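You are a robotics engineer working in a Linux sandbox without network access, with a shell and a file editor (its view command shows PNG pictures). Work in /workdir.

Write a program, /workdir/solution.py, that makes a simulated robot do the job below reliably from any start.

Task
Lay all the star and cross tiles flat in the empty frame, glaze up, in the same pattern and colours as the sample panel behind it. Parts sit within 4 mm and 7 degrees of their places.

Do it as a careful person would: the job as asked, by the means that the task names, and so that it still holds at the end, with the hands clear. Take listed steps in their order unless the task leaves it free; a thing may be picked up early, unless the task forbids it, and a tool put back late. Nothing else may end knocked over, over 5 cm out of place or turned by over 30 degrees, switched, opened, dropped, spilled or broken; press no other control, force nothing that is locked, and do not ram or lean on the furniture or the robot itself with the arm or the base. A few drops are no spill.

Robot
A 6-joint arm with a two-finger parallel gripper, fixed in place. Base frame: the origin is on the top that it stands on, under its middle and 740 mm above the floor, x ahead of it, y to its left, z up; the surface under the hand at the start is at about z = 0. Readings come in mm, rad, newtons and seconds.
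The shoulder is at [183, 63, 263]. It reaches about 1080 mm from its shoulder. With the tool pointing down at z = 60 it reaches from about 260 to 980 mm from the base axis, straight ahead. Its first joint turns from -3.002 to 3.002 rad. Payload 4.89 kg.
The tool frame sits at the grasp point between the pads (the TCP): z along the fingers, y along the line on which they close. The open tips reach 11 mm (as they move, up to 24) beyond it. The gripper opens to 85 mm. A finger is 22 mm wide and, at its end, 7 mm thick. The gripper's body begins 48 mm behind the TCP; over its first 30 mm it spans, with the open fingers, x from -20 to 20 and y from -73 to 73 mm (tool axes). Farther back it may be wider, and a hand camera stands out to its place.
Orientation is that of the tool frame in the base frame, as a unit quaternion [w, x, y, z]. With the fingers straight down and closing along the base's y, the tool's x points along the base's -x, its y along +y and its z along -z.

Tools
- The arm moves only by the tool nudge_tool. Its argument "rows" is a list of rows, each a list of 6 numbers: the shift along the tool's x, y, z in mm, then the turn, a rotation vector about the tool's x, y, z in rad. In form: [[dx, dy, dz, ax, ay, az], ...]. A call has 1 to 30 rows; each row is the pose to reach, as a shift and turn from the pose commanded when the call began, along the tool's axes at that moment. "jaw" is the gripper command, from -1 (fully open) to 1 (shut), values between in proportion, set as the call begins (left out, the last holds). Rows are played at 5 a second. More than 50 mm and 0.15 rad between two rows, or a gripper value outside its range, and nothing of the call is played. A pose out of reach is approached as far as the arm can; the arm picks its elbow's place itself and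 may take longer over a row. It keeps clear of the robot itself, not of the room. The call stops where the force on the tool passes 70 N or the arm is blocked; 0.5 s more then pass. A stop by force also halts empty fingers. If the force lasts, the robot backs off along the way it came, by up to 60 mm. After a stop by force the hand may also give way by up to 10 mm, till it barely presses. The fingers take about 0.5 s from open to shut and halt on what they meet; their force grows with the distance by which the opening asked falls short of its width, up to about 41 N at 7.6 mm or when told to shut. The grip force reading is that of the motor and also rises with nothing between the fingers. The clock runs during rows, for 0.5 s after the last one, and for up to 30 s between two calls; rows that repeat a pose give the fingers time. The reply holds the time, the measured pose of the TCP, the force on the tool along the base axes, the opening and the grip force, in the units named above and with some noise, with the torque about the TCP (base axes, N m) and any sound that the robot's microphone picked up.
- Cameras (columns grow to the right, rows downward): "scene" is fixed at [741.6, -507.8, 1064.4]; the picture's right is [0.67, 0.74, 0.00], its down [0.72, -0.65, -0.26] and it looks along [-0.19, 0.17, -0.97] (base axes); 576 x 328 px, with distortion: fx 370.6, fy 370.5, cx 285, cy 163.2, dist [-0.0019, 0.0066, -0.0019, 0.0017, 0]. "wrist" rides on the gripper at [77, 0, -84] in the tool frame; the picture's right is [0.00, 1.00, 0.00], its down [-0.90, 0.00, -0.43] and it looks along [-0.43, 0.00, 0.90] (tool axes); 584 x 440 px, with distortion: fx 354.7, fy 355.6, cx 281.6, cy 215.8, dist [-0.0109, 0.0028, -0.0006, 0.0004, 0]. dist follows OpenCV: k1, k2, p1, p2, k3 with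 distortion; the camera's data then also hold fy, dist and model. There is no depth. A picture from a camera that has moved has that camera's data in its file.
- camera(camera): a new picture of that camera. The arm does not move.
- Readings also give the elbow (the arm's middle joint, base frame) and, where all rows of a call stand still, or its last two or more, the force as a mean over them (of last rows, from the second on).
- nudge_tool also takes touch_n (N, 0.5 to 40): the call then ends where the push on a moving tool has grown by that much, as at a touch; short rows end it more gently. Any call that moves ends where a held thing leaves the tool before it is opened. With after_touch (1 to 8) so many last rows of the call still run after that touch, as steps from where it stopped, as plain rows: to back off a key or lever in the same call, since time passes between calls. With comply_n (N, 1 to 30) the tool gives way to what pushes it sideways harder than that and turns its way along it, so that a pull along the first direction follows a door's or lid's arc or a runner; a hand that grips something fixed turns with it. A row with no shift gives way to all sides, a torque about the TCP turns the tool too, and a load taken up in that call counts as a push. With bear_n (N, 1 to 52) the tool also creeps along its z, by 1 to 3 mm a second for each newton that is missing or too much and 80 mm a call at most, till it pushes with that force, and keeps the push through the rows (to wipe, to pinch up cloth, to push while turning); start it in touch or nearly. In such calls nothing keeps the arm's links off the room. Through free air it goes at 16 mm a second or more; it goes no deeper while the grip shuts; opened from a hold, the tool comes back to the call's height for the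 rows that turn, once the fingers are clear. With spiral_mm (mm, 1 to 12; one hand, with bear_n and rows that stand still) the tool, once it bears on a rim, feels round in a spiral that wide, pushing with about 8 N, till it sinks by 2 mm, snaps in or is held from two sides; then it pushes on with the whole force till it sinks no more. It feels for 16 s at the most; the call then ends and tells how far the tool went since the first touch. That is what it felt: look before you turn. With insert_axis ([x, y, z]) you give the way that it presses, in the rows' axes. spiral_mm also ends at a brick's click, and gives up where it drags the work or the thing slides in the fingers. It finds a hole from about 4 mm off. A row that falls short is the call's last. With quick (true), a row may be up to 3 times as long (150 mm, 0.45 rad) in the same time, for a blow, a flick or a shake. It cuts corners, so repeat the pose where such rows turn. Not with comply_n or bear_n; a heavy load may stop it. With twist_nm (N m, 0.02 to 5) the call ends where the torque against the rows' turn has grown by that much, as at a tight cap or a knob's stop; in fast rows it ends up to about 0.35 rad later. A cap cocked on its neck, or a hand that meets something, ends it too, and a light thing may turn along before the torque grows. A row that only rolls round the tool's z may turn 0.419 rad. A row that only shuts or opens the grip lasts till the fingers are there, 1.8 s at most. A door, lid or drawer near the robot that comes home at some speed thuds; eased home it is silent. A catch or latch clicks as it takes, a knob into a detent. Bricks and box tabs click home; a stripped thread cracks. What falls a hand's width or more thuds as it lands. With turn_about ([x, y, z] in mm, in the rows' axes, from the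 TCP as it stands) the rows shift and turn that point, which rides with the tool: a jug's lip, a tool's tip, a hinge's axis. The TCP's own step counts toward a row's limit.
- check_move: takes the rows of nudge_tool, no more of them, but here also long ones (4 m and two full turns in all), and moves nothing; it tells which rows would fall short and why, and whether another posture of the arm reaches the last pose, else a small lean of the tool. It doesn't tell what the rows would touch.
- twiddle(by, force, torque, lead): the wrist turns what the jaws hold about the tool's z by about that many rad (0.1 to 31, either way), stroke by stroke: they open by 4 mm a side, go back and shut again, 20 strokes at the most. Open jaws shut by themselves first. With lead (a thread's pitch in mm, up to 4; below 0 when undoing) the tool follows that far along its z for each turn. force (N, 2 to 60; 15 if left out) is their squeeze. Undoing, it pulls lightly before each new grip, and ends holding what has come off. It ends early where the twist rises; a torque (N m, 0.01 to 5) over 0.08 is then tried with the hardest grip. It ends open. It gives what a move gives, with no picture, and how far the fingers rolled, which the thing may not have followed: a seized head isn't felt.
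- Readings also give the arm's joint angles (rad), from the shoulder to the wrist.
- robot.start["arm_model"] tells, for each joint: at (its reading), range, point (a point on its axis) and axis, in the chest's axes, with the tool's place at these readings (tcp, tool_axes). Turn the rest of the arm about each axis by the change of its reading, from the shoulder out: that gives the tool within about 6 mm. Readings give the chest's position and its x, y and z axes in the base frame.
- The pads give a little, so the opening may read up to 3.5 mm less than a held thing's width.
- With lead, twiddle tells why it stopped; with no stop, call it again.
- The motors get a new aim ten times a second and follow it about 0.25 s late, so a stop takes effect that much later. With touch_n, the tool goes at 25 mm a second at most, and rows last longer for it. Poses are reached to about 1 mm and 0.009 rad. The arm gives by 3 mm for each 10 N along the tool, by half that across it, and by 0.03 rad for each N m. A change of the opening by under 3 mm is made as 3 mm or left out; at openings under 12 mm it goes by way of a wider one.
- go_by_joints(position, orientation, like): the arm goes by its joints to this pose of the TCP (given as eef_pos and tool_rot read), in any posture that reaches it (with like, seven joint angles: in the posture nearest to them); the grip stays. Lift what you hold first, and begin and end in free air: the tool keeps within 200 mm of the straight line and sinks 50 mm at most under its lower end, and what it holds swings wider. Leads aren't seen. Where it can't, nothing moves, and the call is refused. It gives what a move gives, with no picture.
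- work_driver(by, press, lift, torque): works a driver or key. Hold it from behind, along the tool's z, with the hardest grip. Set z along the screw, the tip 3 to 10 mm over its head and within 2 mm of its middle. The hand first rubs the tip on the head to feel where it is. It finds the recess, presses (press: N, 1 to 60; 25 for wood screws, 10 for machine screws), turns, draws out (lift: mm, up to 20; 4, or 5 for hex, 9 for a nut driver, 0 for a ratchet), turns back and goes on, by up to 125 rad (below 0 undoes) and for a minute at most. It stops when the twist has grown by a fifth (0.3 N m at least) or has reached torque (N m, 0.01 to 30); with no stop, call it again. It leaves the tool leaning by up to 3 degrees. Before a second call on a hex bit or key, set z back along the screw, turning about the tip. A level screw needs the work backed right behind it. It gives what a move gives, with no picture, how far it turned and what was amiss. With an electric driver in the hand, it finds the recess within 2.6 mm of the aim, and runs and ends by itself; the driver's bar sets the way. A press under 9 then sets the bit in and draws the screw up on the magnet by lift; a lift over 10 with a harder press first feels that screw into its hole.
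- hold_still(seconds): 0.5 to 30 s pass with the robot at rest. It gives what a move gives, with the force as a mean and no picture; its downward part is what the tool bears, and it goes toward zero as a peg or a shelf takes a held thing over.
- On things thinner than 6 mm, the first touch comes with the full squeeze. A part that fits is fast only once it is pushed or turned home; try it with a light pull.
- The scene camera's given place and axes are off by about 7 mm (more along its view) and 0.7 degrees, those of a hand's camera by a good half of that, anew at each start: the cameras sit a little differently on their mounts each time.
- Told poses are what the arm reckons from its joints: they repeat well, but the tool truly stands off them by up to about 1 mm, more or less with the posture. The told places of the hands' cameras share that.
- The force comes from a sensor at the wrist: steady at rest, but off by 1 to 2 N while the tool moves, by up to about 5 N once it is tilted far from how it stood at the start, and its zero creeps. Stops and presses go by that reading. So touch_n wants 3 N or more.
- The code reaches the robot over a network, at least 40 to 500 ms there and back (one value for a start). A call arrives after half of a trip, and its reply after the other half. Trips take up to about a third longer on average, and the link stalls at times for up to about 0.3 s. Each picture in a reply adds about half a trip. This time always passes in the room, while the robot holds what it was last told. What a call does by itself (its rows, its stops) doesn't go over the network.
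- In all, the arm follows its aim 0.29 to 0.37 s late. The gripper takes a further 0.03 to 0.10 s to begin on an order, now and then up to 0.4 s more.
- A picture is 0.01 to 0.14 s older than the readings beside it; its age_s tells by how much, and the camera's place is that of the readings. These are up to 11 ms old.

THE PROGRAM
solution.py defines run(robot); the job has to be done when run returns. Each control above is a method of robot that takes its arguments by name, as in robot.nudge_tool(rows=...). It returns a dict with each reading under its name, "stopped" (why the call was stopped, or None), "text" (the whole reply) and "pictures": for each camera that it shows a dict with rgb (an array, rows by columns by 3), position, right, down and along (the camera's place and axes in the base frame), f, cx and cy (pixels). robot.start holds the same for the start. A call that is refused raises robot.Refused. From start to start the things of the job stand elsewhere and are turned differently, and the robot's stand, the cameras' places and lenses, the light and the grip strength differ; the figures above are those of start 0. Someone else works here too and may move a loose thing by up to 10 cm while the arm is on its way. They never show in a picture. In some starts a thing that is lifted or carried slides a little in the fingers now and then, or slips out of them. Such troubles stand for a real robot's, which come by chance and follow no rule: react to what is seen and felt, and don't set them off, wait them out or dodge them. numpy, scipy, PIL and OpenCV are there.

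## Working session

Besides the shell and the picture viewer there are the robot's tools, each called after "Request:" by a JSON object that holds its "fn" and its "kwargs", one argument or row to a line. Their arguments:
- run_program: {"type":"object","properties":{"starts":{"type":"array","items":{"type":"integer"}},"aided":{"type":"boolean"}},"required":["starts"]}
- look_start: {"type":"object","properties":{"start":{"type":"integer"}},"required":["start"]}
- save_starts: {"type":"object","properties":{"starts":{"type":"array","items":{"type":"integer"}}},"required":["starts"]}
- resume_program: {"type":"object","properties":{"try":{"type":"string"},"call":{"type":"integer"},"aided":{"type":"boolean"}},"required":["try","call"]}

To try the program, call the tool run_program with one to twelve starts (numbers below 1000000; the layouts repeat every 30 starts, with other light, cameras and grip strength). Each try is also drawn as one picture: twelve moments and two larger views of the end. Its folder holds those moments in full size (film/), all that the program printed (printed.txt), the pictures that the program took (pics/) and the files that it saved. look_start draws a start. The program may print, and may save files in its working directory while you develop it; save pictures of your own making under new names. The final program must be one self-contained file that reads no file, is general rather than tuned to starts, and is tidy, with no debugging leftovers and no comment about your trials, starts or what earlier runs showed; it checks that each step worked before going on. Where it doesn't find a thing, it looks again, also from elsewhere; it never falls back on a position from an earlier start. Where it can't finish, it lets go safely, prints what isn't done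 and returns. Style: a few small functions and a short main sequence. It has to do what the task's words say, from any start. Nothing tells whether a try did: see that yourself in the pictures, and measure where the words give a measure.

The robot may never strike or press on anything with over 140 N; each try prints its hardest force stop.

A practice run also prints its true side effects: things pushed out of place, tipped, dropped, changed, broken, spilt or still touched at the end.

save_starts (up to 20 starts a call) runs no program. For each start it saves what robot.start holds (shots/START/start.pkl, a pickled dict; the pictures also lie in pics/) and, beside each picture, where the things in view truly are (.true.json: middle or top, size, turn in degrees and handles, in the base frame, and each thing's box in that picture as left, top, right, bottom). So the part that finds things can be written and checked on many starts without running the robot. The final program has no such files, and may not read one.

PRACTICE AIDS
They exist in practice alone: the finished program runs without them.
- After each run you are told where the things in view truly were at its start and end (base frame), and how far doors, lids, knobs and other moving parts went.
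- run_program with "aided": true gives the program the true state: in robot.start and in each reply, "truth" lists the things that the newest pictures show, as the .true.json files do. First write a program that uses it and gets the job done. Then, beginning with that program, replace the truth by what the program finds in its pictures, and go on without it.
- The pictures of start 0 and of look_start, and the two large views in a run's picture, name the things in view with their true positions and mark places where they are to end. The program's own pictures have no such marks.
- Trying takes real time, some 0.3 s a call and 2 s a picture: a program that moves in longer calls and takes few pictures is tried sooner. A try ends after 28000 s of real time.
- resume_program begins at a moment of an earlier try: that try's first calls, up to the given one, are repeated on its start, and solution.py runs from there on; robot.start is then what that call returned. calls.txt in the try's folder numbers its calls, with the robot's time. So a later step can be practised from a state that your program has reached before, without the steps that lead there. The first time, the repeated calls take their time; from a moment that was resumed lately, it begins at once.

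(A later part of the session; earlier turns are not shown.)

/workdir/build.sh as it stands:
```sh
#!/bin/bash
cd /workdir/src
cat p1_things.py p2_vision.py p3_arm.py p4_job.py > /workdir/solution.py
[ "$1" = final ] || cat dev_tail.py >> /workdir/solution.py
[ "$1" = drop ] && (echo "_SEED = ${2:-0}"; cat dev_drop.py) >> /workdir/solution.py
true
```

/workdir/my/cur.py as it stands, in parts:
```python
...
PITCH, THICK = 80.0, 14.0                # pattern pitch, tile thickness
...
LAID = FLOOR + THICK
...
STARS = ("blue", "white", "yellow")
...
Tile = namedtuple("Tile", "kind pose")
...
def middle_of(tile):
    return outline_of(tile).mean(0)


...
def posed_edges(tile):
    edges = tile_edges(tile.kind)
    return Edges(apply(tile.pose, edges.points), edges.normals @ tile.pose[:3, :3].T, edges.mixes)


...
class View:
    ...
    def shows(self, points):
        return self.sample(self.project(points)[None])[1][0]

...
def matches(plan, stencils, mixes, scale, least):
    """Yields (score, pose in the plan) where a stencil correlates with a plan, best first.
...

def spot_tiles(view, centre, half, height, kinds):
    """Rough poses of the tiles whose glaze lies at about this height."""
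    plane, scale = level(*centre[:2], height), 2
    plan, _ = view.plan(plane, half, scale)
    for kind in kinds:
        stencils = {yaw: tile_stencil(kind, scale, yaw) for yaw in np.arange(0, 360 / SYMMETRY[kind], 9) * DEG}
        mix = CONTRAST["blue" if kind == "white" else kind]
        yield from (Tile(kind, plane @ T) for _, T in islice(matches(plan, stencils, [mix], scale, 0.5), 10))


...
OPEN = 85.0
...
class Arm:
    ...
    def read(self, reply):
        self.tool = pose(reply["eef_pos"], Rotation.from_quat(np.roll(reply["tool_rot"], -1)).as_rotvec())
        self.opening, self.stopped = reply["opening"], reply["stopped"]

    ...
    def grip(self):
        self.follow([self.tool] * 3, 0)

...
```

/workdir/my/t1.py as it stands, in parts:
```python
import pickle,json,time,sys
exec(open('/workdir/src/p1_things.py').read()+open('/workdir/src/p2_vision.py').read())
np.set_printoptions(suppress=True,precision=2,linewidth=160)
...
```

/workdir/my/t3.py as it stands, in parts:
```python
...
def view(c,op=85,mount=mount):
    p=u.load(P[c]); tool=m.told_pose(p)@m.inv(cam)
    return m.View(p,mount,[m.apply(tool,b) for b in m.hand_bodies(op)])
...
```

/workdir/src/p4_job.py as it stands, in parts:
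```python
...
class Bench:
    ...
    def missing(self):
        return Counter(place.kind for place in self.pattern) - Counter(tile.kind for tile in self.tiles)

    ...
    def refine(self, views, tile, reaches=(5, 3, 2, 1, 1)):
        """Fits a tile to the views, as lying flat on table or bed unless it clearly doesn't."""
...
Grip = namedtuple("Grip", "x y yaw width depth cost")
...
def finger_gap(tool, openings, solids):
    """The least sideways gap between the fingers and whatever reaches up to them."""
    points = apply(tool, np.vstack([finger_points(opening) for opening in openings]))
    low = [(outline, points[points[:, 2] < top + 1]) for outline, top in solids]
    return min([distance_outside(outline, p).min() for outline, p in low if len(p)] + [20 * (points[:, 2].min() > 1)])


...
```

```bash
cd /workdir && cat src/p4_job.py
```

```text
# ---------------------------------------------------------------- the table as last seen

def turns_of(tile):
    """The poses in which a tile looks the same."""
    count = SYMMETRY[tile.kind]
    return [tile.pose @ level(yaw=2 * np.pi * k / count) for k in range(count)]


def lies_flat(tile):
    return slope(tile.pose) < 0.01 and min(abs(tile.pose[2, 3] - z) for z in (THICK, LAID)) < 0.5


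def overlap(a, b):
    """The share of tile a that lies over or under tile b."""
    edges = tile_edges(a.kind)
    inner = apply(a.pose, edges.points - 3 * edges.normals)[::3]
    return (distance_outside(outline_of(b)[:, :2], inner) < 0).mean() if spread(a.pose, b.pose) < 100 else 0.0


def height_over(a, b):
    return middle_of(a)[2] - middle_of(b)[2]


class Bench:
    """Where the frame and the tiles are, and which tile belongs where."""

    def __init__(self, frame):
        self.frame, self.sample, self.pattern, self.tiles = frame, None, [], []

    def place(self, index):
        kind, local = self.pattern[index]
        return Tile(kind, raised(self.frame @ local, LAID))

    def in_frame(self, point, margin=0.0):
        return bool((abs(apply(inv(self.frame), point)[:2]) < OUTSIDE[2] + margin).all())

    def laid(self):
        return [t for t in self.tiles if self.in_frame(middle_of(t))]

    def laid_in_frame_axes(self):
        return [Tile(t.kind, inv(self.frame) @ t.pose) for t in self.laid()]

    def move_frame(self, frame):
        shift = frame @ inv(self.frame)
        self.tiles = [Tile(t.kind, shift @ t.pose) if self.in_frame(middle_of(t)) else t for t in self.tiles]
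        self.frame = frame

    def offset(self, tile, index):
        """How far a tile is from a place of the pattern: (distance, angle)."""
        if tile.kind != self.pattern[index].kind:
            return np.inf, np.inf
        place = self.place(index)
        angle = min(norm(difference(T, tile.pose)[3:]) for T in turns_of(place))
        return norm(middle_of(tile) - middle_of(place)), angle

    def seated(self, share):
        """The tiles that lie within this share of the tolerance round a place, by place."""
        return {k: t for t in self.laid() for k in range(len(self.pattern))
                if (np.array(self.offset(t, k)) < share * np.array(TOLERANCE)).all()}

    def done(self):
        """The tiles that are well seated and don't crowd a place that is still empty, by place."""
        seated = self.seated(0.75)
        holes = [outline_of(self.place(k)) for k in range(len(self.pattern)) if k not in seated]
        return {k: t for k, t in seated.items() if all(gap_between(outline_of(t), hole) > -0.4 for hole in holes)}

    def spare_tiles(self):
        done = self.done().values()
        return [t for t in self.tiles if not any(t is other for other in done)]

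    def missing(self):
        return Counter(place.kind for place in self.pattern) - Counter(tile.kind for tile in self.tiles)

    def forget(self, tile):
        self.tiles = [t for t in self.tiles if t is not tile]

    def solids(self, near, but=None):
        """(outline, height) of what stands near a point."""
        (a, b), (c, d) = INSIDE[2], OUTSIDE[2]
        rails = [rectangle(c, (d - b) / 2) + [0, s * (b + d) / 2] for s in (-1, 1)]
        rails += [rectangle((c - a) / 2, d) + [s * (a + c) / 2, 0] for s in (-1, 1)]
        parts = [(INSIDE, FLOOR)] + [(rail, RIM) for rail in rails] if self.in_frame(near, 90) else []
        outlines = [outline_of(t) for t in self.tiles if t is not but and norm((middle_of(t) - near)[:2]) < 125]
        return ([(turned(part, heading(self.frame)) + self.frame[:2, 3], z) for part, z in parts]
                + [(outline[:, :2], outline[:, 2].max()) for outline in outlines])

    def snug(self, index):
        """A place of the pattern, shifted a little where that keeps it clear of its neighbours."""
        place = self.place(index)
        outline = outline_of(place)
        others = [other for other, top in self.solids(middle_of(place)) if top > FLOOR and gap_between(other, outline) < 4]

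        def merit(shift):
            return min([1.3] + [gap_between(other, outline + shift) for other in others]) - 0.2 * norm(shift)

        steps = np.linspace(-1.6, 1.6, 9)
        return Tile(place.kind, pose(max(((x, y, 0) for x in steps for y in steps), key=merit)) @ place.pose)

    def refine(self, views, tile, reaches=(5, 3, 2, 1, 1)):
        """Fits a tile to the views, as lying flat on table or bed unless it clearly doesn't."""
        free, quality = fit_tile(views, tile, FREE, reaches)
        fits, eye, seen = [(quality - 0.12, free, quality)], views[0].eye, middle_of(free)
        for height in (THICK, LAID):
            middle = eye + (seen - eye) * (height - eye[2]) / (seen[2] - eye[2])
            if self.in_frame(middle, -15) if height == LAID else not self.in_frame(middle):
                T = level(*middle, heading(free.pose)) @ level(*-OUTLINE[tile.kind].mean(0))
                flat, quality = fit_tile(views, Tile(tile.kind, T), FLAT, (2, 1, 1))
                fits.append((quality, flat, quality))
        return max(fits, key=lambda option: option[0])[1:]

    def shown(self, view, tile):
        """Whether a view would show a tile well enough to judge it."""
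        distance = norm(view.eye - middle_of(tile))
        covered = any(height_over(t, tile) > 4 and overlap(tile, t) > 0.1 for t in self.tiles)
        return distance < 480 and view.eye[2] > 0.6 * distance and in_full_view(view, tile, 0.85) and not covered

    def recheck(self, views):
        """Follows the known tiles and forgets those that are gone; True if any was.

        A single view from afar only tells whether a tile is still there.
        """
        kept = []
        for tile in self.tiles:
            showing, quality = [view for view in views if self.shown(view, tile)], 1.0
            if len(showing) == 1 and norm(showing[0].eye - middle_of(tile)) > 240:
                seen, quality = fit_tile(showing, tile, FLAT, (4, 2, 1, 1))
                showing = showing if quality < 0.6 or spread(seen.pose, tile.pose) > 3.5 else []
            if showing:
                tile, quality = self.refine(showing, tile, (4, 2, 1, 1))
            kept += [tile] * int(quality > 0.55)
        gone, self.tiles = len(kept) < len(self.tiles), kept
        return gone

    def discover(self, view, centre, half):
        """Looks in a view for the tiles that are missing."""
        if not self.missing():
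            return
        rest = deepcopy(view)
        rest.erase(apply(self.sample, np.c_[OUTSIDE, np.zeros(4)]))
        for tile in self.tiles:
            if not self.shown(view, tile) or fit_tile([view], tile, FLAT, (3, 1))[1] > 0.85:
                rest.erase(outline_of(tile))
        fits = [self.refine([rest], rough) for height in (THICK, LAID + THICK / 2)
                for rough in spot_tiles(rest, centre, half, height, list(self.missing()))]
        fits.sort(key=lambda f: -f[1] ** 2 * len(tile_edges(f[0].kind).points) ** 0.3 * (1 + 0.2 * lies_flat(f[0])))
        for tile, _ in fits:
            if self.plausible(rest, tile):
                rest.erase(outline_of(tile))
                if in_full_view(view, tile) and self.missing()[tile.kind]:
                    self.tiles.append(tile)

    def plausible(self, view, tile):
        """Whether a view bears a tile out, at a place where one can lie."""
        middle = middle_of(tile)
        return (fit_tile([view], tile, FLAT / 10, (1,))[1] > (0.7 if lies_flat(tile) else 0.62)
                and (lies_flat(tile) or (THICK - 3 < middle[2] < LAID + 30 and norm(view.eye - middle) < 320))
                and (tile.kind not in STARS or glaze_of(view, tile.pose) == tile.kind)
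                and not any(abs(height_over(tile, t)) < 4 and overlap(tile, t) > 0.2 for t in self.tiles))

    def track_frame(self, view):
        """Follows the frame; False where the view doesn't show it as expected."""
        frame, quality = fit_frame(view, self.frame, self.laid_in_frame_axes(), FLAT / 10, (4, 2, 1, 1))
        if quality > 0.6:
            self.move_frame(frame)
        return quality > 0.6


# ---------------------------------------------------------------- taking stock

def glimpse_frame(arm):
    """Rough poses of the frame from either camera, turning the hand on the spot for further looks."""
    pictures = list(arm.robot.start["pictures"].values())
    for roll in (None, -1.5, 0.0, 1.5, 2.8, -2.8):
        if roll is not None:
            goal = raised(arm.tool, max(0, 330 - arm.tool[2, 3])) @ level(yaw=roll - roll_of(arm.tool[None])[0])
            arm.travel(goal, 330)
            pictures = [arm.robot.camera(camera=name)["pictures"][name] for name in ("scene", "wrist")]
        score, frame = max((spot_frame(View(picture)) for picture in pictures), key=lambda match: match[0])
        if score > 0.55:
            yield frame


def sample_guesses(frame):
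    """The sample leans behind one of the frame's long sides."""
    return [frame @ level(yaw=yaw) @ pose((0, 310, 130), (62 * DEG, 0, 0)) for yaw in (0, np.pi)]


# Views of the frame: the hand's turn, the distance, the lean of the line of sight, and its offset to the side.
ALL_ROUND = [(2.2, 350, 0.1, 80), (0.8, 230, 0.5, 0), (-0.8, 340, 0.0, -80), (-2.2, 210, 0.4, 0)]


def find_frame(arm):
    """Finds the frame and, from views all round it, how the wrist camera sits on its mount."""
    for frame in glimpse_frame(arm):
        arm.panels, arm.hub = sample_guesses(frame), frame[:3, 3]
        outward, way = np.arctan2(frame[1, 3], frame[0, 3]) - 0.25, -np.sign(roll_of(arm.tool[None])[0] + 1e-9)
        views = []
        for turn, distance, lean, aside in ALL_ROUND:
            facing = level(*frame[:3, 3], outward + way * turn)
            view = arm.aim(apply(facing, (0, aside, 0)), distance, facing[:3, :3] @ (lean, 0, -1),
                           heading(facing) + np.array([-0.3, 0, 0.3]))
            if view is not None and not views:
                score, nearer = spot_frame(view, frame[:3, 3], 350)
                frame = nearer if score > 0.55 else frame
            views += [view] * (view is not None)
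        if len(views) >= 3:
            mount, frame, quality = calibrate(views, frame)
            if quality > 0.85:
                arm.mount = mount
                return frame
    raise Stuck("the empty frame wasn't found")


def keep_frame(arm, bench, view):
    """True if the frame is where it was.  Where a view doesn't show that, looks for it from higher up."""
    if bench.track_frame(view):
        return True
    for distance, lean in ((400, 0), (360, 0.4), (360, -0.4)):
        view = arm.aim(bench.frame[:3, 3], distance, bench.frame[:3, :3] @ (lean, 0, -1))
        for rough in (bench.frame, spot_frame(view, bench.frame[:3, 3], 350, False)[1]) if view else ():
            rough = rough @ level(yaw=np.pi * (rough[:3, 0] @ bench.frame[:3, 0] < 0))
            frame, quality = fit_frame(view, rough, bench.laid_in_frame_axes(), FLAT, (8, 4, 2, 1, 1))
            if quality > 0.7:
                moved = norm(difference(bench.frame, frame) * [1, 1, 1, 150, 150, 150])
                bench.move_frame(frame)
                return moved < 1.5
    raise Stuck("the frame is no longer to be seen")


def read_sample(arm, bench):
    """Finds the sample panel and takes the pattern from it."""
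    guesses = sample_guesses(bench.frame)
    scene = View(arm.robot.start["pictures"]["scene"])
    guesses.sort(key=lambda guess: -np.ptp(scene.plan(guess, 100, 5)[0], axis=2).mean())
    for distance, aside in ((340, 0), (400, 0.3), (400, -0.3)):
        for guess in guesses:
            view = arm.aim(guess[:3, 3], distance, guess[:3, :3] @ [aside, -0.2, -1],
                           heading(guess) + np.array([60, 75, 90, 105, 120]) * DEG)
            panel = view and spot_panel(view, guess)
            if panel is None:
                continue
            colours = [glaze_of(view, panel @ place) for place in STAR_PLACES]
            if None not in colours:
                if (panel[:3, 3] - bench.frame[:3, 3]) @ bench.frame[:3, 1] < 0:
                    bench.frame = bench.frame @ level(yaw=np.pi)
                arm.panels, bench.sample = [panel], panel
                bench.pattern = CROSS_PLACES + [Tile(*star) for star in zip(colours, STAR_PLACES)]
                return
    raise Stuck("the sample panel wasn't found")


def observe(arm, bench, view, centre, half):
    """Brings the record up to date with a view; False where that had to be broken off."""
    if view is None or (bench.in_frame(centre) and not keep_frame(arm, bench, view)):
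        return False
    bench.discover(view, centre, half)
    if bench.recheck([view]):
        bench.discover(view, centre, half)
    return True


# Points of the table round the frame, in its axes, the likeliest first.
ROUND = [(300, 190), (300, -90), (0, 170), (-290, 160), (-290, -90), (0, -230), (280, -260),
         (450, 50), (280, 330), (-280, 320), (-420, 30), (-250, -260)]


def survey(arm, bench):
    """Looks round the table, then wherever the scene camera hints at a tile, and last into the frame,
    till every tile of the pattern has been seen."""
    for x, y in ROUND:
        point = apply(bench.frame, (x, y, THICK))
        if bench.missing():
            observe(arm, bench, arm.aim(point, 360), point, 300)
    for point in hints(arm, bench) + [apply(bench.frame, (x, 0, 0)) for x in (-70, 70)]:
        look_for(arm, bench, point)


def hints(arm, bench):
    """Points where the scene camera shows something like a missing tile."""
    if not bench.missing():
        return []
    scene = View(arm.robot.camera(camera="scene")["pictures"]["scene"])
    scene.erase(apply(bench.sample, np.c_[OUTSIDE, np.zeros(4)]))
    points = [middle_of(t) for t in spot_tiles(scene, bench.frame[:3, 3], 560, THICK, list(bench.missing()))]
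    return [p for p in points if all(norm((middle_of(t) - p)[:2]) > 45 for t in bench.tiles)][:4]


def look_for(arm, bench, point, but=Counter()):
    """Looks from close by and from several sides round a point for the missing tiles, but for some."""
    point = np.array([*point[:2], THICK])
    for distance, lean in ((260, (0, 0)), (220, (0.3, 0.2)), (220, (-0.3, 0.2)), (240, (0, -0.4))):
        if bench.missing() - but:
            observe(arm, bench, arm.aim(point, distance, (*lean, -1)), point, 220)


# ---------------------------------------------------------------- gripping

# In the tile's axes: where the pads meet it, the way the camera looks, the width between the pads,
# how far the tips go below the glaze, and how much less this grip is liked than the best.
Grip = namedtuple("Grip", "x y yaw width depth cost")
GRIPS = {
    "cross": [Grip(0, 0, 45, 52.3, 9, 0), Grip(24.5, 0, 0, 21.4, 9, 2), Grip(24.5, 0, 180, 21.4, 9, 4)],
    "edge": [Grip(0, 24.5, 90, 21.4, 9, 0), Grip(0, 24.5, -90, 21.4, 9, 2),
             Grip(0, 19.8, 0, 37.6, 6, 4), Grip(0, 19.8, 180, 37.6, 6, 4)],
    "corner": [Grip(24.5, 5.85, 0, 9.7, 6, 0), Grip(5.85, 24.5, 90, 9.7, 6, 0),
               Grip(24.5, 5.85, 180, 9.7, 6, 3), Grip(5.85, 24.5, -90, 9.7, 6, 3)],
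    **{kind: [Grip(0, 0, 22.5, 68.2, 6, 0)] for kind in STARS}}
TILTS = np.array([10, 20, 30, 38, 45, -10, -18, -26]) * DEG    # for tiles out of reach of an upright hand
SHALLOW, DEEP = 3.5, 11.5
Plan = namedtuple("Plan", "cost tool width opening direct")
HOVER, CARRY = 50.0, LAID + THICK + 10    # hand above a tile to look; glaze height while carrying


def finger_gap(tool, openings, solids):
    """The least sideways gap between the fingers and whatever reaches up to them."""
    points = apply(tool, np.vstack([finger_points(opening) for opening in openings]))
    low = [(outline, points[points[:, 2] < top + 1]) for outline, top in solids]
    return min([distance_outside(outline, p).min() for outline, p in low if len(p)] + [20 * (points[:, 2].min() > 1)])


def finger_lift(tool, openings, solids):
    """How far the tool must stay above a pose for the fingers to clear what is under them."""
    points = apply(tool, np.vstack([finger_points(opening) for opening in openings]))
    heights = [(points[distance_outside(outline, points) < 1.5, 2], top) for outline, top in solids]
    return max([top + 1.3 - z.min() for z, top in heights if len(z)] + [1.3 - points[:, 2].min(), 0])


@lru_cache(None)
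def grip_pose(kind, grip, tilt, depth):
    """The tool's pose on a tile, in the tile's axes; depth is that of the pads' lowest corners.

    Slanted fingers are moved along the pads till they clear the rest of the tile.
    """
    for shift in (0, 2, -2, 4, -4, 6, -6, 8, -8):
        tips = level(grip.x, grip.y, 11 * abs(np.sin(tilt)) - depth, grip.yaw * DEG) @ level(shift) @ hand_pose(0, tilt)
        tool = tips @ level(z=-tip_reach(grip.width))
        if finger_gap(raised(tool, THICK), [grip.width + 12], [(OUTLINE[kind], THICK)]) > 2.5:
            break
    return tool


def room_cost(arm, tools, above):
    """Grows as the arm's room shrinks at tool poses and above them; infinite where there is too little."""
    room = np.minimum(clearance(tools, arm.panels), clearance([raised(T, above) for T in tools], arm.panels))
    return np.where(room > 10, np.maximum(35 - room, 0) / 5, np.inf)


def plan_grips(arm, bench, tile, place):
    """The ways to pick a tile up, best first; a direct one also allows laying it in its place."""
    others, plans = bench.solids(middle_of(tile), tile), []
    for grip in GRIPS[tile.kind]:
        for tilt, depth in [(0, grip.depth), (0, SHALLOW)] + [(tilt, DEEP) for tilt in TILTS]:
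            hold = grip_pose(tile.kind, grip, tilt, depth)
            tools = np.array([T @ hold for T in turns_of(tile)])
            laying = room_cost(arm, [T @ hold for T in turns_of(place)], 25).min() if tilt == 0 else np.inf
            costs = grip.cost + room_cost(arm, tools, HOVER) + min(laying, 15) + 6 * abs(tilt) + 8 * (depth == SHALLOW)
            costs += 0.5 * abs(roll_of(tools) - roll_of(arm.tool[None]))
            for tool, cost in zip(tools, costs):
                for play in (12, 7) if cost < np.inf else ():
                    opening = min(grip.width + play, OPEN)
                    gap = finger_gap(tool, (grip.width, opening), others)
                    if gap > 1.5:
                        tight = 1.5 * max(5 - gap, 0) + (play < 10)
                        plans.append(Plan(cost + tight, tool, grip.width, opening, laying < 15))
    return sorted(plans, key=lambda plan: plan.cost)


def look_closely(arm, bench, tile, place):
    """The tile as seen from just above, and from a second side unless it lies flat; None if it is gone."""
    point = middle_of(tile)
    hovers = [raised(plan.tool, HOVER) for plan in plan_grips(arm, bench, tile, place)[:4]]
    view = arm.look() if any(arm.travel(hover) for hover in hovers) else arm.aim(point, 220)
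    if not observe(arm, bench, view, point, 150):
        return None
    alike = [t for t in bench.spare_tiles() if t.kind == tile.kind and spread(t.pose, tile.pose) < 25]
    tile = min(alike, key=lambda t: spread(t.pose, tile.pose), default=None)
    if tile is None or lies_flat(tile):
        return tile
    across = (view.eye - point) * [1, 1, 0]
    other = arm.aim(middle_of(tile), 220, 0.45 * across / max(norm(across), 1) - [0, 0, 1])
    bench.forget(tile)
    tile, quality = bench.refine([v for v in (view, other) if v], tile, (8, 5, 3, 2, 1, 1))
    bench.tiles += [tile] * int(quality > 0.55)
    return tile if quality > 0.55 else None


def pick(arm, bench, tile, place, tries):
    """Picks a tile up, in another way after each failed try.  Returns (plan, tile in the tool's axes) or None."""
    tile = look_closely(arm, bench, tile, place)
    plans = plan_grips(arm, bench, tile, place) if tile else []
    for plan in (plans[2 * tries:] + plans[:2 * tries])[:12]:
        above, off = raised(plan.tool, 20), difference(arm.tool, plan.tool)
        if (norm(off[3:]) > 0.3 or spread(arm.tool, above) > 30) and not arm.travel(raised(plan.tool, HOVER)):
            continue
        if not arm.can_reach(above, plan.tool):
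            continue
        arm.follow(path(arm.tool, above, 15) + [above] * 2, plan.opening)
        if arm.settle(above, 1.2) and arm.lower(plan.tool, 0.9):
            arm.grip()
            if -4.5 < arm.opening - plan.width < (3 if plan.direct else 9):
                bench.forget(tile)
                return plan, Tile(tile.kind, inv(arm.tool) @ tile.pose)
        arm.rise(HOVER, plan.opening)
        break
    return None


def feel_held(arm, view, held):
    """The held tile's pose in the tool's axes as a view shows it, or None."""
    expected = Tile(held.kind, arm.tool @ held.pose)
    fits = [(*fit_tile([view], expected, sigmas, reaches), doubt) for sigmas, doubt in ((FLAT, 0), (FREE, 0.06))
            for reaches in ((3, 2, 1, 1), (9, 6, 4, 2, 1, 1))]
    tile, quality, _ = max(fits, key=lambda option: option[1] - option[2])
    return Tile(held.kind, inv(arm.tool) @ tile.pose) if quality > 0.6 else None


def best_landing(arm, bench, held, targets, extra=0.0):
    """Of these poses for the held tile, the best to let go at: (the pose, the tool's pose), or None."""
    tools = np.array([T @ inv(held.pose) for T in targets])
    costs = extra + room_cost(arm, tools, 25) + 0.5 * abs(roll_of(tools) - roll_of(arm.tool[None]))
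    options = []
    for k in [k for k in np.argsort(costs) if costs[k] < np.inf][:8]:
        lift = max(1.0, finger_lift(tools[k], (arm.opening, arm.opening + 8), bench.solids(targets[k][:3, 3])))
        options.append((costs[k] + lift, targets[k], raised(tools[k], lift)))
    return min(options, key=lambda option: option[0])[1:] if options else None


def carry(arm, bench, held, target):
    """Carries the held tile to just above a pose; False where that failed."""
    height = max([CARRY] + [outline_of(t)[:, 2].max() + THICK + 10 for t in bench.tiles])
    above = raised(target, height - target[2, 3]) @ inv(held.pose)
    return arm.travel(above, above[2, 3] + 40 * slope(arm.tool @ held.pose)) and arm.holds()


def let_go(arm, bench, held):
    bench.tiles.append(Tile(held.kind, arm.tool @ held.pose))
    arm.rise(30, arm.opening + 8)


def lay(arm, bench, held, index):
    """Lays the held tile in its place.  Returns the tile as it is held where that can't be done."""
    for _ in range(4):
        landing = best_landing(arm, bench, held, turns_of(bench.place(index))) if arm.holds() else None
        if landing is None or not carry(arm, bench, held, landing[0]):
            break
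        view = arm.look()
        seen = feel_held(arm, view, held)
        if seen is None:
            break
        held = seen
        outline = outline_of(Tile(held.kind, arm.tool @ held.pose))
        view.hide(np.vstack([outline + [0, 0, 1], outline - [0, 0, THICK]]))
        if not keep_frame(arm, bench, view):
            continue
        landing = best_landing(arm, bench, held, turns_of(bench.snug(index)))
        if landing is None or slope(landing[1]) > 15 * DEG or not carry(arm, bench, held, landing[0]):
            break
        target, tool = landing
        if arm.settle(raised(tool, LAID + THICK + 4 - (tool @ held.pose)[2, 3]), 0.9):
            arm.lower(tool, 0.6)
        if arm.holds() and arm.tool[2, 3] - tool[2, 3] < 3:
            let_go(arm, bench, Tile(held.kind, inv(arm.tool) @ target))
            return None
        arm.rise(20)
    return held


def free_spots(bench):
    """Level poses on the bare table among the things of the job, where the arm works at ease."""
    spots = [raised(bench.frame @ level(x, y), THICK) for x in range(-330, 331, 30) for y in range(-230, 171, 30)]
    middles = np.array([middle_of(t)[:2] for t in bench.tiles] + [bench.frame[:2, 3]])
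    return [T for T in spots if not bench.in_frame(T[:3, 3], 70) and 340 < norm(T[:2, 3] - SHOULDER_AXIS[:2]) < 830
            and norm(middles - T[:2, 3], axis=1).min() > 105]


def set_aside(arm, bench, held):
    """Puts the held tile down on a free spot of the table, to be picked up afresh."""
    here, centre = arm.tool @ held.pose, level(*OUTLINE[held.kind].mean(0))
    spots = sorted(free_spots(bench), key=lambda T: spread(T, here))[:40]
    targets = [T @ level(yaw=yaw) @ inv(centre) for T in spots for yaw in np.arange(0, 360, 30) * DEG]
    landing = best_landing(arm, bench, held, targets, np.array([spread(T, here) / 100 for T in targets]))
    if landing is not None and carry(arm, bench, held, landing[0]):
        arm.lower(landing[1], 1.5)
        if arm.holds():
            let_go(arm, bench, held)
    elif arm.holds():
        raise Stuck("there is no way to put a tile down")


# ---------------------------------------------------------------- the job

def next_move(bench, tried):
    """(tile, place, tries so far) to go on with: strays in the frame first, then crosses, then the stars."""
    moves, done = [], bench.done()
    for tile in bench.spare_tiles():
        tries = sum(t.kind == tile.kind and spread(t.pose, tile.pose) < 10 for t in tried)
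        stray = bench.in_frame(middle_of(tile), 10)
        for index in range(len(bench.pattern)) if tries < 5 else ():
            place = bench.place(index)
            if place.kind == tile.kind and index not in done:
                taken = any(t is not tile and overlap(place, t) > 0.1 for t in bench.tiles)
                distance = norm(middle_of(tile) - middle_of(place))
                rank = (tries // 3, taken, not stray, -round(middle_of(tile)[2] / 5) * stray, tile.kind in STARS,
                        tries // 2, round(spread(tile.pose, bench.frame)), distance if stray else -distance)
                moves.append((rank, tile, index, tries))
    return min(moves, key=lambda move: move[0])[1:] if moves else None


def look_at_place(arm, bench, index):
    """Backs off from a place and checks the tiles there."""
    point = middle_of(bench.place(index))
    above = level(*(point - 15 * arm.tool[:3, 0] - arm.tool[:3, 3])[:2], 85 - arm.tool[2, 3]) @ arm.tool
    observe(arm, bench, arm.look() if arm.travel(above) else arm.aim(point, 220), point, 150)


def move_tile(arm, bench, tile, index, tries):
    """One try at bringing a tile to its place, a look at what came of it, and a search if the tile was lost."""
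    missing, point = bench.missing(), middle_of(tile)
    picked = pick(arm, bench, tile, bench.place(index), tries)
    if picked is not None:
        plan, held = picked
        held = lay(arm, bench, held, index) if plan.direct else held
        if arm.holds():
            set_aside(arm, bench, held)
        point = arm.tool[:3, 3]
        if plan.direct and bench.missing() == missing:
            look_at_place(arm, bench, index)
            point = arm.tool[:3, 3]
    look_for(arm, bench, point, missing)


def inspect(arm, bench):
    """Measures the tiles in the frame from two sides."""
    for _ in range(3):
        point = raised(bench.frame, LAID)[:3, 3]
        views = [arm.aim(point, 270, bench.frame[:3, :3] @ (lean, 0, -1)) for lean in (0.3, -0.3)]
        views = [view for view in views if view is not None]
        if views and keep_frame(arm, bench, views[-1]):
            bench.recheck(views)
            return
    raise Stuck("the frame can't be looked at")


def lay_panel(arm, bench):
    """Brings tile after tile to its place, till a last look shows nothing more that can be done."""
    tried, sought, inspected = [], None, False
    while len(tried) < 70:
        if bench.missing() and bench.missing() != sought:
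            survey(arm, bench)
            sought = bench.missing()
        move = next_move(bench, tried)
        if move is not None:
            tried.append(move[0])
            move_tile(arm, bench, *move)
            inspected = False
        elif not inspected:
            inspect(arm, bench)
            sought, inspected = None, True
        else:
            return


def withdraw(arm):
    """Sets down whatever is still held and takes the hand clear."""
    if arm.holds():
        arm.follow(path(arm.tool, raised(arm.tool, 20 - arm.tool[2, 3]), 3), touch_n=4)
        arm.rise(30, arm.opening + 8)
    if arm.tool[2, 3] < 120:
        arm.rise(140 - arm.tool[2, 3])


def report(bench):
    if bench is None or not bench.pattern:
        print("Not done: no tile was laid.")
        return
    seated = bench.seated(1)
    undone = [place.kind for k, place in enumerate(bench.pattern) if k not in seated]
    print("Not done: tiles not in place: " + ", ".join(undone) if undone else "All tiles lie in the frame as in the sample.")


def run(robot):
    arm, bench = Arm(robot), None
    try:
        bench = Bench(find_frame(arm))
        read_sample(arm, bench)
        lay_panel(arm, bench)
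    except (Stuck, robot.Refused) as reason:
        print("Stopped:", reason)
    withdraw(arm)
    report(bench)
```

```bash
cd /workdir && cat src/dev_tail.py src/dev_drop.py my/odd.sh my/replay.py; ls runs; cp -r src src_v3
```

```text
# ======== development only
import pickle as _pk, time as _tm, traceback as _tb, builtins as _bi
np.set_printoptions(suppress=True, precision=1, linewidth=200)
_S = {"n": 0, "t": 0, "arm": None, "bench": None}
def _d(t):
    if t is None: return "None"
    return f"{t.kind}@{t.pose[:3,3]} y{heading(t.pose)/DEG:.1f} s{slope(t.pose)/DEG:.1f}"
def _log(*a): print(f"[{_S['n']} {_S['t']:.0f}s]", *a)
class _Rec:
    def __init__(s, r): s.r, s.start, s.Refused, s.calls = r, r.start, r.Refused, []
    def __getattr__(s, name):
        def f(**k):
            out = getattr(s.r, name)(**k); _S["n"] += 1; _S["t"] = out.get("time_s", _S["t"])
            s.calls.append((name, k, {a: b for a, b in out.items() if a != "truth"}))
            if out.get("stopped"): _log("STOP", out["stopped"][:110], out["eef_pos"], out["ft_force"], out["opening"])
            for line in out["text"].split("\n"):
                if any(w in line for w in ("sound", "leant", "out of reach", "fell short", "fall short", "heard", "thud")): _log("TEXT", line[:200])
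            return out
        return f
def _wrap(name, show):
    g = globals(); f = g[name]
    def w(*a, **k):
        r = f(*a, **k)
        try: show(r, *a, **k)
        except Exception: _tb.print_exc()
        return r
    g[name] = w
def _state(b, only=None):
    out = []
    for k in range(len(b.pattern)):
        c = sorted(b.tiles, key=lambda t: b.offset(t, k)[0])[:1]
        if c and b.offset(c[0], k)[0] < 15: d, a = b.offset(c[0], k); out += [f"{k}:{d:.1f}/{a/DEG:.1f}" + ("" if lies_flat(c[0]) else "!")] * int(only in (None, k) or d > 2)
    return " ".join(out)
_wrap("calibrate", lambda r, *a: _log("calib", difference(np.eye(4), r[0]) * [1, 1, 1, 1e3, 1e3, 1e3], r[1][:3, 3], round(heading(r[1]) / DEG, 2), round(r[2], 2), len(a[0])))
_wrap("read_sample", lambda r, arm, b: _log("sample", difference(b.frame, arm.panels[0]) * [1, 1, 1, 57.3, 57.3, 57.3], [p.kind for p in b.pattern[12:]]))
_wrap("survey", lambda r, arm, b: _log("survey", len(b.tiles), dict(b.missing())))
_look_for = look_for
def look_for(arm, b, p, but=Counter()):
    was = dict(b.missing() - but); _look_for(arm, b, p, but)
    if was: _log("LOOK_FOR", p, was, "->", dict(b.missing()), [_d(t) for t in b.spare_tiles() if norm((t.pose[:3, 3] - p)[:2]) < 150])
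_keep = keep_frame
def keep_frame(arm, b, v):
    n = _S["n"]; r = _keep(arm, b, v)
    if _S["n"] > n: _log("FRAME REFOUND", r, b.frame[:3, 3], round(heading(b.frame) / DEG, 2))
    return r
_wrap("hints", lambda r, arm, b: r and _log("HINTS", r))
_wrap("look_closely", lambda r, arm, b, t, p: (r is not None and lies_flat(r) and spread(r.pose, t.pose) < 3) or _log("CLOSE", _d(t), "->", _d(r)))
_wrap("pick", lambda r, arm, b, t, p, n: _log("pick", _d(t), "FAILED" if r is None else f"cost {r[0].cost:.1f} w {r[0].width} got {arm.opening} tilt {slope(r[0].tool)/DEG:.0f} direct {r[0].direct}"))
_wrap("feel_held", lambda r, arm, v, h: _log("  held", "NONE" if r is None else difference(h.pose, r.pose) * [1, 1, 1, 57.3, 57.3, 57.3], arm.opening))
_wrap("lay", lambda r, arm, b, h, i: r is None or _log("  LAY FAILED", i, arm.opening))
_wrap("set_aside", lambda r, arm, b, h: _log("  set aside", _d(b.tiles[-1])))
_wrap("move_tile", lambda r, arm, b, t, i, n: _log("  ->", i, "OPEN" if i not in b.done() else "ok", _state(b, i)))
_wrap("inspect", lambda r, arm, b: _log("inspect", len(b.done()), _state(b)))
def _strip(x):
    if isinstance(x, dict): return {k: None if k == "rgb" else _strip(v) for k, v in x.items() if k != "truth"}
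    if isinstance(x, (list, tuple)): return [_strip(v) for v in x]
    return x
_run = run
def run(robot):
    rec = _Rec(robot); t0 = _tm.time()
    try: _run(rec)
    finally:
        _log("real", round(_tm.time() - t0), "cpu", round(_tm.process_time()))
        if type(robot).__name__ != "Fake": _pk.dump(_strip((robot.start, rec.calls)), open("rec.pkl", "wb"))

# ======== development only: lets some tiles go off target, to practise the recovery
_lay0, _dropped = lay, set()
def lay(arm, bench, held, index):
    rng = np.random.default_rng([_SEED, index, int(abs(bench.sample[0, 3]) // 20)])
    if index in _dropped or rng.random() > 0.55: return _lay0(arm, bench, held, index)
    _dropped.add(index)
    landing = best_landing(arm, bench, held, turns_of(bench.place(index)))
    r, a = rng.choice([6, 12, 20, 30, 45, 70]), rng.uniform(0, 6.28)
    if landing is None or not carry(arm, bench, held, level(r * np.cos(a), r * np.sin(a)) @ landing[0] @ level(yaw=rng.uniform(-.3, .3) * r / 40)):
        return _lay0(arm, bench, held, index)
    _log("DROP", index, r, _d(Tile(held.kind, arm.tool @ held.pose)))
    arm.follow([arm.tool] * 4, arm.opening + 8)
    return held
#!/bin/bash
for d in "$@"; do echo "== $d"; grep -E "FAILED|STOP|REFOUND|CLOSE|LOOK_FOR|HINTS|TEXT|NONE|survey|Stopped|Not done|Trace|Error|calib|DROP" $d/printed.txt | sed 's/; the commanded pose.*\] \[/ [/; s/stopped in row/row/' | cut -c1-${W:-170}; done
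"""Replays a recorded run offline."""
import pickle,sys,types,glob,cv2,numpy as np
class Refused(Exception): pass
class End(BaseException): pass
def record(d):
    start,calls=pickle.load(open(d+'/rec.pkl','rb'))
    files=sorted(glob.glob(d+'/pics/*.png'),key=lambda f:(int(f.split('/')[-1].split('_')[0]),f))
    rd=lambda f:cv2.imread(f)[:,:,::-1].copy()
    for f in files[:2]: start['pictures'][f.split('_')[-1][:-4]]['rgb']=rd(f)
    it=iter(files[2:])
    for name,k,out in calls:
        for p in (out.get('pictures') or {}).values():
            f=next(it,None)
            if f: p['rgb']=rd(f); p['file']=f
    def arr(p):
        for k in ('position','right','down','along','dist'): p[k]=np.array(p[k],float)
    for p in start['pictures'].values(): arr(p)
    for c in calls:
        for p in (c[2].get('pictures') or {}).values(): arr(p)
    return start,calls
class Fake:
    Refused=Refused
    def __init__(s,d,upto=None):
        s.start,s.calls=record(d); s.i=0; s.upto=upto or len(s.calls)
    def __getattr__(s,name):
        def f(**k):
            if s.i>=s.upto or s.calls[s.i][0]!=name: raise End(s.i)
            s.i+=1; return s.calls[s.i-1][2]
        return f
def load(src):
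    m=types.ModuleType('sol'); exec(compile(open(src).read(),src,'exec'),m.__dict__); return m
def state(d,upto,src=None,quiet=True):
    """(module, locals) at the moment the program asks for call upto+1"""
    m=load(src or d+'/solution.py')
    if quiet: m._log=lambda *a:None
    fake=Fake(d,upto)
    try: m.run(fake)
    except End as e:
        tb=e.__traceback__; L={'calls':fake.calls,'at':e.args[0]}
        while tb:
            L.update(tb.tb_frame.f_locals); tb=tb.tb_next
        return m,L
    return m,None
def view_at(m,arm,calls,c):
    p=calls[c-1][2]['pictures']['wrist']; tool=m.told_pose(p)@m.inv(arm.camera)
    op=[k[2]['opening'] for k in calls[:c] if 'opening' in k[2]][-1]
    return m.View(p,arm.mount,[m.apply(tool,b) for b in m.hand_bodies(op)])
def draw(v,pts=(),z=1.5,gamma=.75):
    im=cv2.resize(v.picture['rgb'][:,:,::-1],None,fx=z,fy=z,interpolation=cv2.INTER_CUBIC); im=np.uint8(255*(im/255.)**gamma)
    for P,col in pts:
        for px in (v.project(P) if P.shape[1]==3 else P): cv2.circle(im,tuple(np.int32(np.clip((px*z+(z-1)/2),-1e4,1e4)*16)),18,col,-1,shift=4)
    cs,_=cv2.findContours(cv2.resize(v.clear,None,fx=z,fy=z,interpolation=cv2.INTER_NEAREST),cv2.RETR_LIST,cv2.CHAIN_APPROX_NONE); cv2.drawContours(im,cs,-1,(255,0,255),1)
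    return im
002_start1
003_start0
004_start0
005_start0
006_start0
007_start0
007_start2
007_start4
007_start9
008_start9
009_start9
010_start12
010_start17
010_start6
010_start9
011_start3
011_start9
012_start6
013_start6
```

```bash
cd /workdir && cat my/t21.py; tail -60 solution.py
```

```text
import sys,numpy as np,pickle,glob,json,time
sys.path.insert(0,'my'); import replay
np.set_printoptions(suppress=True,precision=0,linewidth=200)
m=replay.load('my/cur.py')
class R: pass
for k in range(int(sys.argv[1]),20,2):
    s=pickle.load(open(f'shots/{k}/start.pkl','rb')); r=R(); r.start=s
    things={}
    for f in glob.glob(f'shots/{k}/pics/*.true.json'):
        for t in json.load(open(f))['things']: things[(t['name'],tuple(t['centre']))]=t
    ft=[t for t in things.values() if t['name']=='tile frame'][0]
    tiles=[]
    for t in things.values():
        kind=t['name'].split()[0]
        if kind in m.OUTLINE:
            o=m.OUTLINE[kind]; tiles.append(m.Tile(kind,m.level(*t['centre'][:2],14,t['yaw']*m.DEG)@m.level(*-(o.max(0)+o.min(0))/2)))
    fr=m.level(*ft['centre'][:2],0,ft['yaw']*m.DEG)
    if np.mean([m.apply(m.inv(fr),t.pose[:3,3])[0] for t in tiles if t.kind in m.STARS])>0: fr=fr@m.level(yaw=np.pi)
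    arm=m.Arm(r); arm.panels=[fr@m.pose((0,310,132),(62*m.DEG,0,0))]; arm.hub=fr[:3,3]
    b=m.Bench(fr); b.tiles=tiles; b.pattern=m.CROSS_PLACES+[m.Tile(*x) for x in zip(['white','yellow','blue','blue','yellow','white'],m.STAR_PLACES)]
    def follow(tools,opening=None,**o): arm.tool=tools[-1]; return True
    arm.follow=follow; arm.look=lambda:1
    fails=[]; 
    for x,y in m.ROUND:
        p=m.apply(fr,(x,y,14))
        if arm.aim(p,360) is None: fails.append((x,y))
    out=[]
    for t in tiles:
        pl=b.place([p.kind for p in b.pattern].index(t.kind)); arm.tool=m.level(*fr[:2,3],85)@m.hand_pose(np.arctan2(fr[1,3],fr[0,3]))
        ps=m.plan_grips(arm,b,t,pl); ok=[p for p in ps[:4] if arm.route(m.raised(p.tool,50),70) is not None]
        if not ok or ps[0].cost>12: out.append(f"{t.kind}{t.pose[:2,3]} n{len(ps)} ok{len(ok)} "+(f"c{ps[0].cost:.0f} t{m.slope(ps[0].tool)/m.DEG:.0f}" if ps else ''))
    print(k,'no view',fails,'|','; '.join(out))
            return


def withdraw(arm):
    """Sets down whatever is still held and takes the hand clear."""
    if arm.holds():
        arm.follow(path(arm.tool, raised(arm.tool, 20 - arm.tool[2, 3]), 3), touch_n=4)
        arm.rise(30, arm.opening + 8)
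    if arm.tool[2, 3] < 120:
        arm.rise(140 - arm.tool[2, 3])


def report(bench):
    if bench is None or not bench.pattern:
        print("Not done: no tile was laid.")
        return
    seated = bench.seated(1)
    undone = [place.kind for k, place in enumerate(bench.pattern) if k not in seated]
    print("Not done: tiles not in place: " + ", ".join(undone) if undone else "All tiles lie in the frame as in the sample.")


def run(robot):
    arm, bench = Arm(robot), None
    try:
        bench = Bench(find_frame(arm))
        read_sample(arm, bench)
        lay_panel(arm, bench)
    except (Stuck, robot.Refused) as reason:
        print("Stopped:", reason)
    withdraw(arm)
    report(bench)

def run(robot):
    np.set_printoptions(suppress=True, precision=1, linewidth=200, sign=' ')
    arm = Arm(robot); bench = Bench(find_frame(arm)); read_sample(arm, bench); survey(arm, bench)
    tile = min((t for t in bench.tiles if t.kind in STARS), key=lambda t: spread(t.pose, bench.frame))
    home = tile.pose.copy(); res = {}
    W = [("notch 4", Grip(0, 0, 22.5, 68.2, 4, 0)), ("tip 6", Grip(0, 0, 0, 77.2, 6, 0)), ("tip 4.5", Grip(0, 0, 0, 77.2, 4.5, 0))]
    for n in range(12):
        for name, grip in W:
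            GRIPS[tile.kind] = [grip]
            got = pick(arm, bench, tile, bench.place(12 + [p.kind for p in bench.pattern[12:]].index(tile.kind)), 0)
            if got is None: print(name, "no pick", arm.opening); tile = min(bench.tiles, key=lambda t: spread(t.pose, home)); continue
            held = got[1]; arm.rise(40); up = arm.tool.copy()
            arm.travel(level(*((bench.frame - home)[:2, 3] * 0.8)) @ up @ level(yaw=0.5), 60); arm.travel(up, 60)
            view = arm.look(); seen = feel_held(arm, view, held)
            if seen is None or not arm.holds():
                print(name, "lost", arm.opening); arm.rise(40, OPEN); survey(arm, bench); tile = min((t for t in bench.tiles if t.kind == tile.kind), key=lambda t: spread(t.pose, home)); continue
            free = difference(arm.tool @ held.pose, fit_tile([view], Tile(held.kind, arm.tool @ seen.pose), FREE, (2, 1, 1))[0].pose)
            held = seen; now = arm.tool @ held.pose
            goal = level(*home[:2, 3], THICK + grip.depth + 1.3, heading(now)) @ inv(held.pose)
            arm.settle(raised(goal, 10), 0.9); arm.lower(goal, 0.6); width = arm.opening
            T, R = arm.tool @ held.pose, arm.tool[:3, :3]
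            arm.rise(50, width + 8)
            tile, q = fit_tile([arm.look()], Tile(held.kind, level(*T[:2, 3], THICK, heading(T))), FLAT); bench.tiles.append(tile)
            e = R.T @ (tile.pose - T)[:3, 3]
            res.setdefault(name, []).append([e[0], e[1], difference(T, tile.pose)[5] / DEG, held.pose[0, 3], width, free[2], norm(free[3:5]) / DEG, free[5] / DEG])
    for name, r in res.items():
        r = np.array(r); print(name, 'mean', r.mean(0), 'sd', r.std(0)); print('    x', r[:, 0], '\n    y', r[:, 1], '\n    tilt', r[:, 6])
    withdraw(arm)
```

```bash
cd /workdir && python3 - <<'EOF'
import re
p='src/p4_job.py'; s=open(p).read()
s=s.replace('''               Grip(24.5, 5.85, 180, 9.7, 6, 3), Grip(5.85, 24.5, -90, 9.7, 6, 3)],
    **{kind: [Grip(0, 0, 22.5, 68.2, 6, 0)] for kind in STARS}}''','''               Grip(24.5, 5.85, 180, 9.7, 6, 8), Grip(5.85, 24.5, -90, 9.7, 6, 8)],
    **{kind: [Grip(0, 0, 0, 77.2, 6, 0), Grip(0, 0, 22.5, 68.2, 6, 7)] for kind in STARS}}''')
s=s.replace('''    """The held tile's pose in the tool's axes as a view shows it, or None."""
    expected = Tile(held.kind, arm.tool @ held.pose)
''','''    """The held tile's pose in the tool's axes as far as a view shows it, or None if it has slid away."""
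    expected = Tile(held.kind, arm.tool @ held.pose)
    if view.shows(posed_edges(expected).points).sum() < 12:
        return held
''')
s=s.replace('''        fits = [self.refine([rest], rough) for height in (THICK, LAID + THICK / 2)
                for rough in spot_tiles(rest, centre, half, height, list(self.missing()))]''','''        least = 0.3 if norm(view.eye - centre) < 320 else 0.5
        fits = [self.refine([rest], rough) for height in (THICK, LAID + THICK / 2)
                for rough in spot_tiles(rest, centre, half, height, list(self.missing()), least)]''')
s=s.replace('''    points = [middle_of(t) for t in spot_tiles(scene, bench.frame[:3, 3], 560, THICK, list(bench.missing()))]''','''    points = [middle_of(t) for t in spot_tiles(scene, bench.frame[:3, 3], 560, THICK, list(bench.missing()), 0.5)]''')
s=s.replace('''                for play in (12, 7) if cost < np.inf else ():
                    opening = min(grip.width + play, OPEN)
                    gap = finger_gap(tool, (grip.width, opening), others)
                    if gap > 1.5:
                        tight = 1.5 * max(5 - gap, 0) + (play < 10)
''','''                for play in (12, 7) if cost < np.inf else ():
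                    opening = min(grip.width + play, OPEN)
                    gap = finger_gap(tool, (grip.width, opening), others)
                    if gap > 1.5:
                        tight = 1.5 * max(5 - gap, 0) + (play < 10)
''')
open(p,'w').write(s)
p='src/p2_vision.py'; s=open(p).read()
s=s.replace('''def spot_tiles(view, centre, half, height, kinds):
    """Rough poses of the tiles whose glaze lies at about this height."""''','''def spot_tiles(view, centre, half, height, kinds, least):
    """Rough poses of the tiles whose glaze lies at about this height, down to a least score."""''')
s=s.replace("matches(plan, stencils, [mix], scale, 0.5), 10))","matches(plan, stencils, [mix], scale, least), 10))")
open(p,'w').write(s)
EOF
./build.sh final && cp solution.py my/cur.py && (python3 my/t21.py 0 > /tmp/a0 2>&1 & python3 my/t21.py 1 > /tmp/a1 2>&1; wait; cat /tmp/a0 /tmp/a1)
```

```text
0 no view [(-420, 30), (-250, -260)] | white[ 187. -188.] n24 ok4 c20 t38; blue[314. -84.] n108 ok4 c17 t10; blue[ 187. -334.] n96 ok4 c17 t10; yellow[201. -49.] n18 ok4 c19 t38
2 no view [] | edge[ 247. -906.] n6 ok4 c20 t10; edge[ 356. -864.] n32 ok4 c17 t18; edge[ 493. -871.] n4 ok4 c22 t26; yellow[ 200. -318.] n104 ok4 c16 t10; blue[ 190. -161.] n20 ok4 c21 t38
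4 no view [] | corner[400. -78.] n0 ok0 ; corner[562. -45.] n0 ok0 ; white[ 205. -186.] n40 ok4 c19 t38; blue[322. -55.] n34 ok4 c17 t10; blue[ 173. -289.] n56 ok4 c19 t38; yellow[205. -82.] n22 ok4 c19 t38
6 no view [] | corner[ -5. 589.] n0 ok0 ; corner[ 65. 669.] n0 ok0 ; corner[107. 748.] n0 ok0 ; edge[395. 853.] n6 ok4 c20 t10; edge[200. 938.] n14 ok4 c18 t26; blue[127. 259.] n120 ok4 c17 t10
8 no view [] | white[110. 259.] n114 ok4 c17 t10; blue[234. 118.] n62 ok4 c17 t20
10 no view [] | white[185. 256.] n132 ok4 c16 t10; blue[205.  73.] n26 ok4 c19 t38
12 no view [] | corner[119. 434.] n0 ok0 ; edge[382. 856.] n32 ok4 c19 t20; edge[ 29. 750.] n18 ok4 c20 t26; yellow[145. 169.] n34 ok4 c19 t38
14 no view [] | edge[862. 395.] n32 ok4 c16 t10; blue[197. 149.] n56 ok4 c18 t30
16 no view [] | edge[ 955. -161.] n22 ok4 c17 t10; yellow[ 287. -170.] n140 ok4 c16 t10; blue[252. -44.] n50 ok4 c18 t30
18 no view [] | edge[178. 876.] n14 ok4 c22 t18; edge[267. 956.] n4 ok4 c22 t26; blue[ 11. 277.] n134 ok4 c16 t10
1 no view [] | edge[ 890. -334.] n32 ok4 c16 t10; blue[247. -77.] n52 ok4 c18 t30
3 no view [] | edge[829. 482.] n30 ok4 c17 t18
5 no view [] | edge[413. 871.] n8 ok4 c21 t18; edge[345. 933.] n4 ok4 c22 t26; blue[-19. 244.] n110 ok4 c16 t10
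7 no view [(-420, 30), (-250, -260)] | white[ 176. -192.] n12 ok4 c22 t38; blue[332. -73.] n84 ok4 c17 t10; blue[ 178. -300.] n64 ok4 c18 t30; yellow[216. -43.] n24 ok4 c19 t38
9 no view [] | edge[363. 858.] n32 ok4 c17 t18; edge[217. 956.] n8 ok4 c22 t26; blue[  1. 270.] n130 ok4 c16 t10
11 no view [] | edge[ 940. -272.] n12 ok4 c20 t10; blue[341. -55.] n166 ok4 c12 t0
13 no view [] | corner[-11. 627.] n8 ok4 c23 t26; edge[418. 860.] n6 ok4 c21 t18; edge[327. 928.] n14 ok4 c22 t26; blue[ 85. 205.] n64 ok4 c18 t30
15 no view [] | edge[317. 905.] n20 ok4 c21 t10; yellow[191. 164.] n62 ok4 c18 t30
17 no view [(-420, 30), (-250, -260)] | corner[525. -36.] n10 ok4 c23 t20; edge[731. -31.] n16 ok4 c25 t10; white[ 207. -187.] n42 ok4 c19 t38; blue[314. -49.] n76 ok4 c17 t20; blue[ 177. -330.] n84 ok4 c17 t20; yellow[192. -64.] n14 ok4 c20 t38
19 no view [] | corner[ 449. -460.] n4 ok4 c33 t38; edge[ 486. -693.] n18 ok4 c14 t0; edge[ 442. -846.] n28 ok4 c20 t26; white[ 301. -142.] n124 ok4 c16 t10; yellow[ 144. -267.] n12 ok4 c24 t38; blue[ 183. -160.] n14 ok4 c22 t38
```

```bash
cd /workdir && ./build.sh && python3 -c "import ast;ast.parse(open('solution.py').read())" && grep -n "77.2\|least" solution.py | head -20
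```

```text
298:def matches(plan, stencils, mixes, scale, least):
323:    rows, columns = np.nonzero((best > least) & (best == cv2.dilate(best, np.ones((11, 11)))))
413:def spot_tiles(view, centre, half, height, kinds, least):
414:    """Rough poses of the tiles whose glaze lies at about this height, down to a least score."""
420:        yield from (Tile(kind, plane @ T) for _, T in islice(matches(plan, stencils, [mix], scale, least), 10))
852:        least = 0.3 if norm(view.eye - centre) < 320 else 0.5
854:                for rough in spot_tiles(rest, centre, half, height, list(self.missing()), least)]
1017:    **{kind: [Grip(0, 0, 0, 77.2, 6, 0), Grip(0, 0, 22.5, 68.2, 6, 7)] for kind in STARS}}
1025:    """The least sideways gap between the fingers and whatever reaches up to them."""
```

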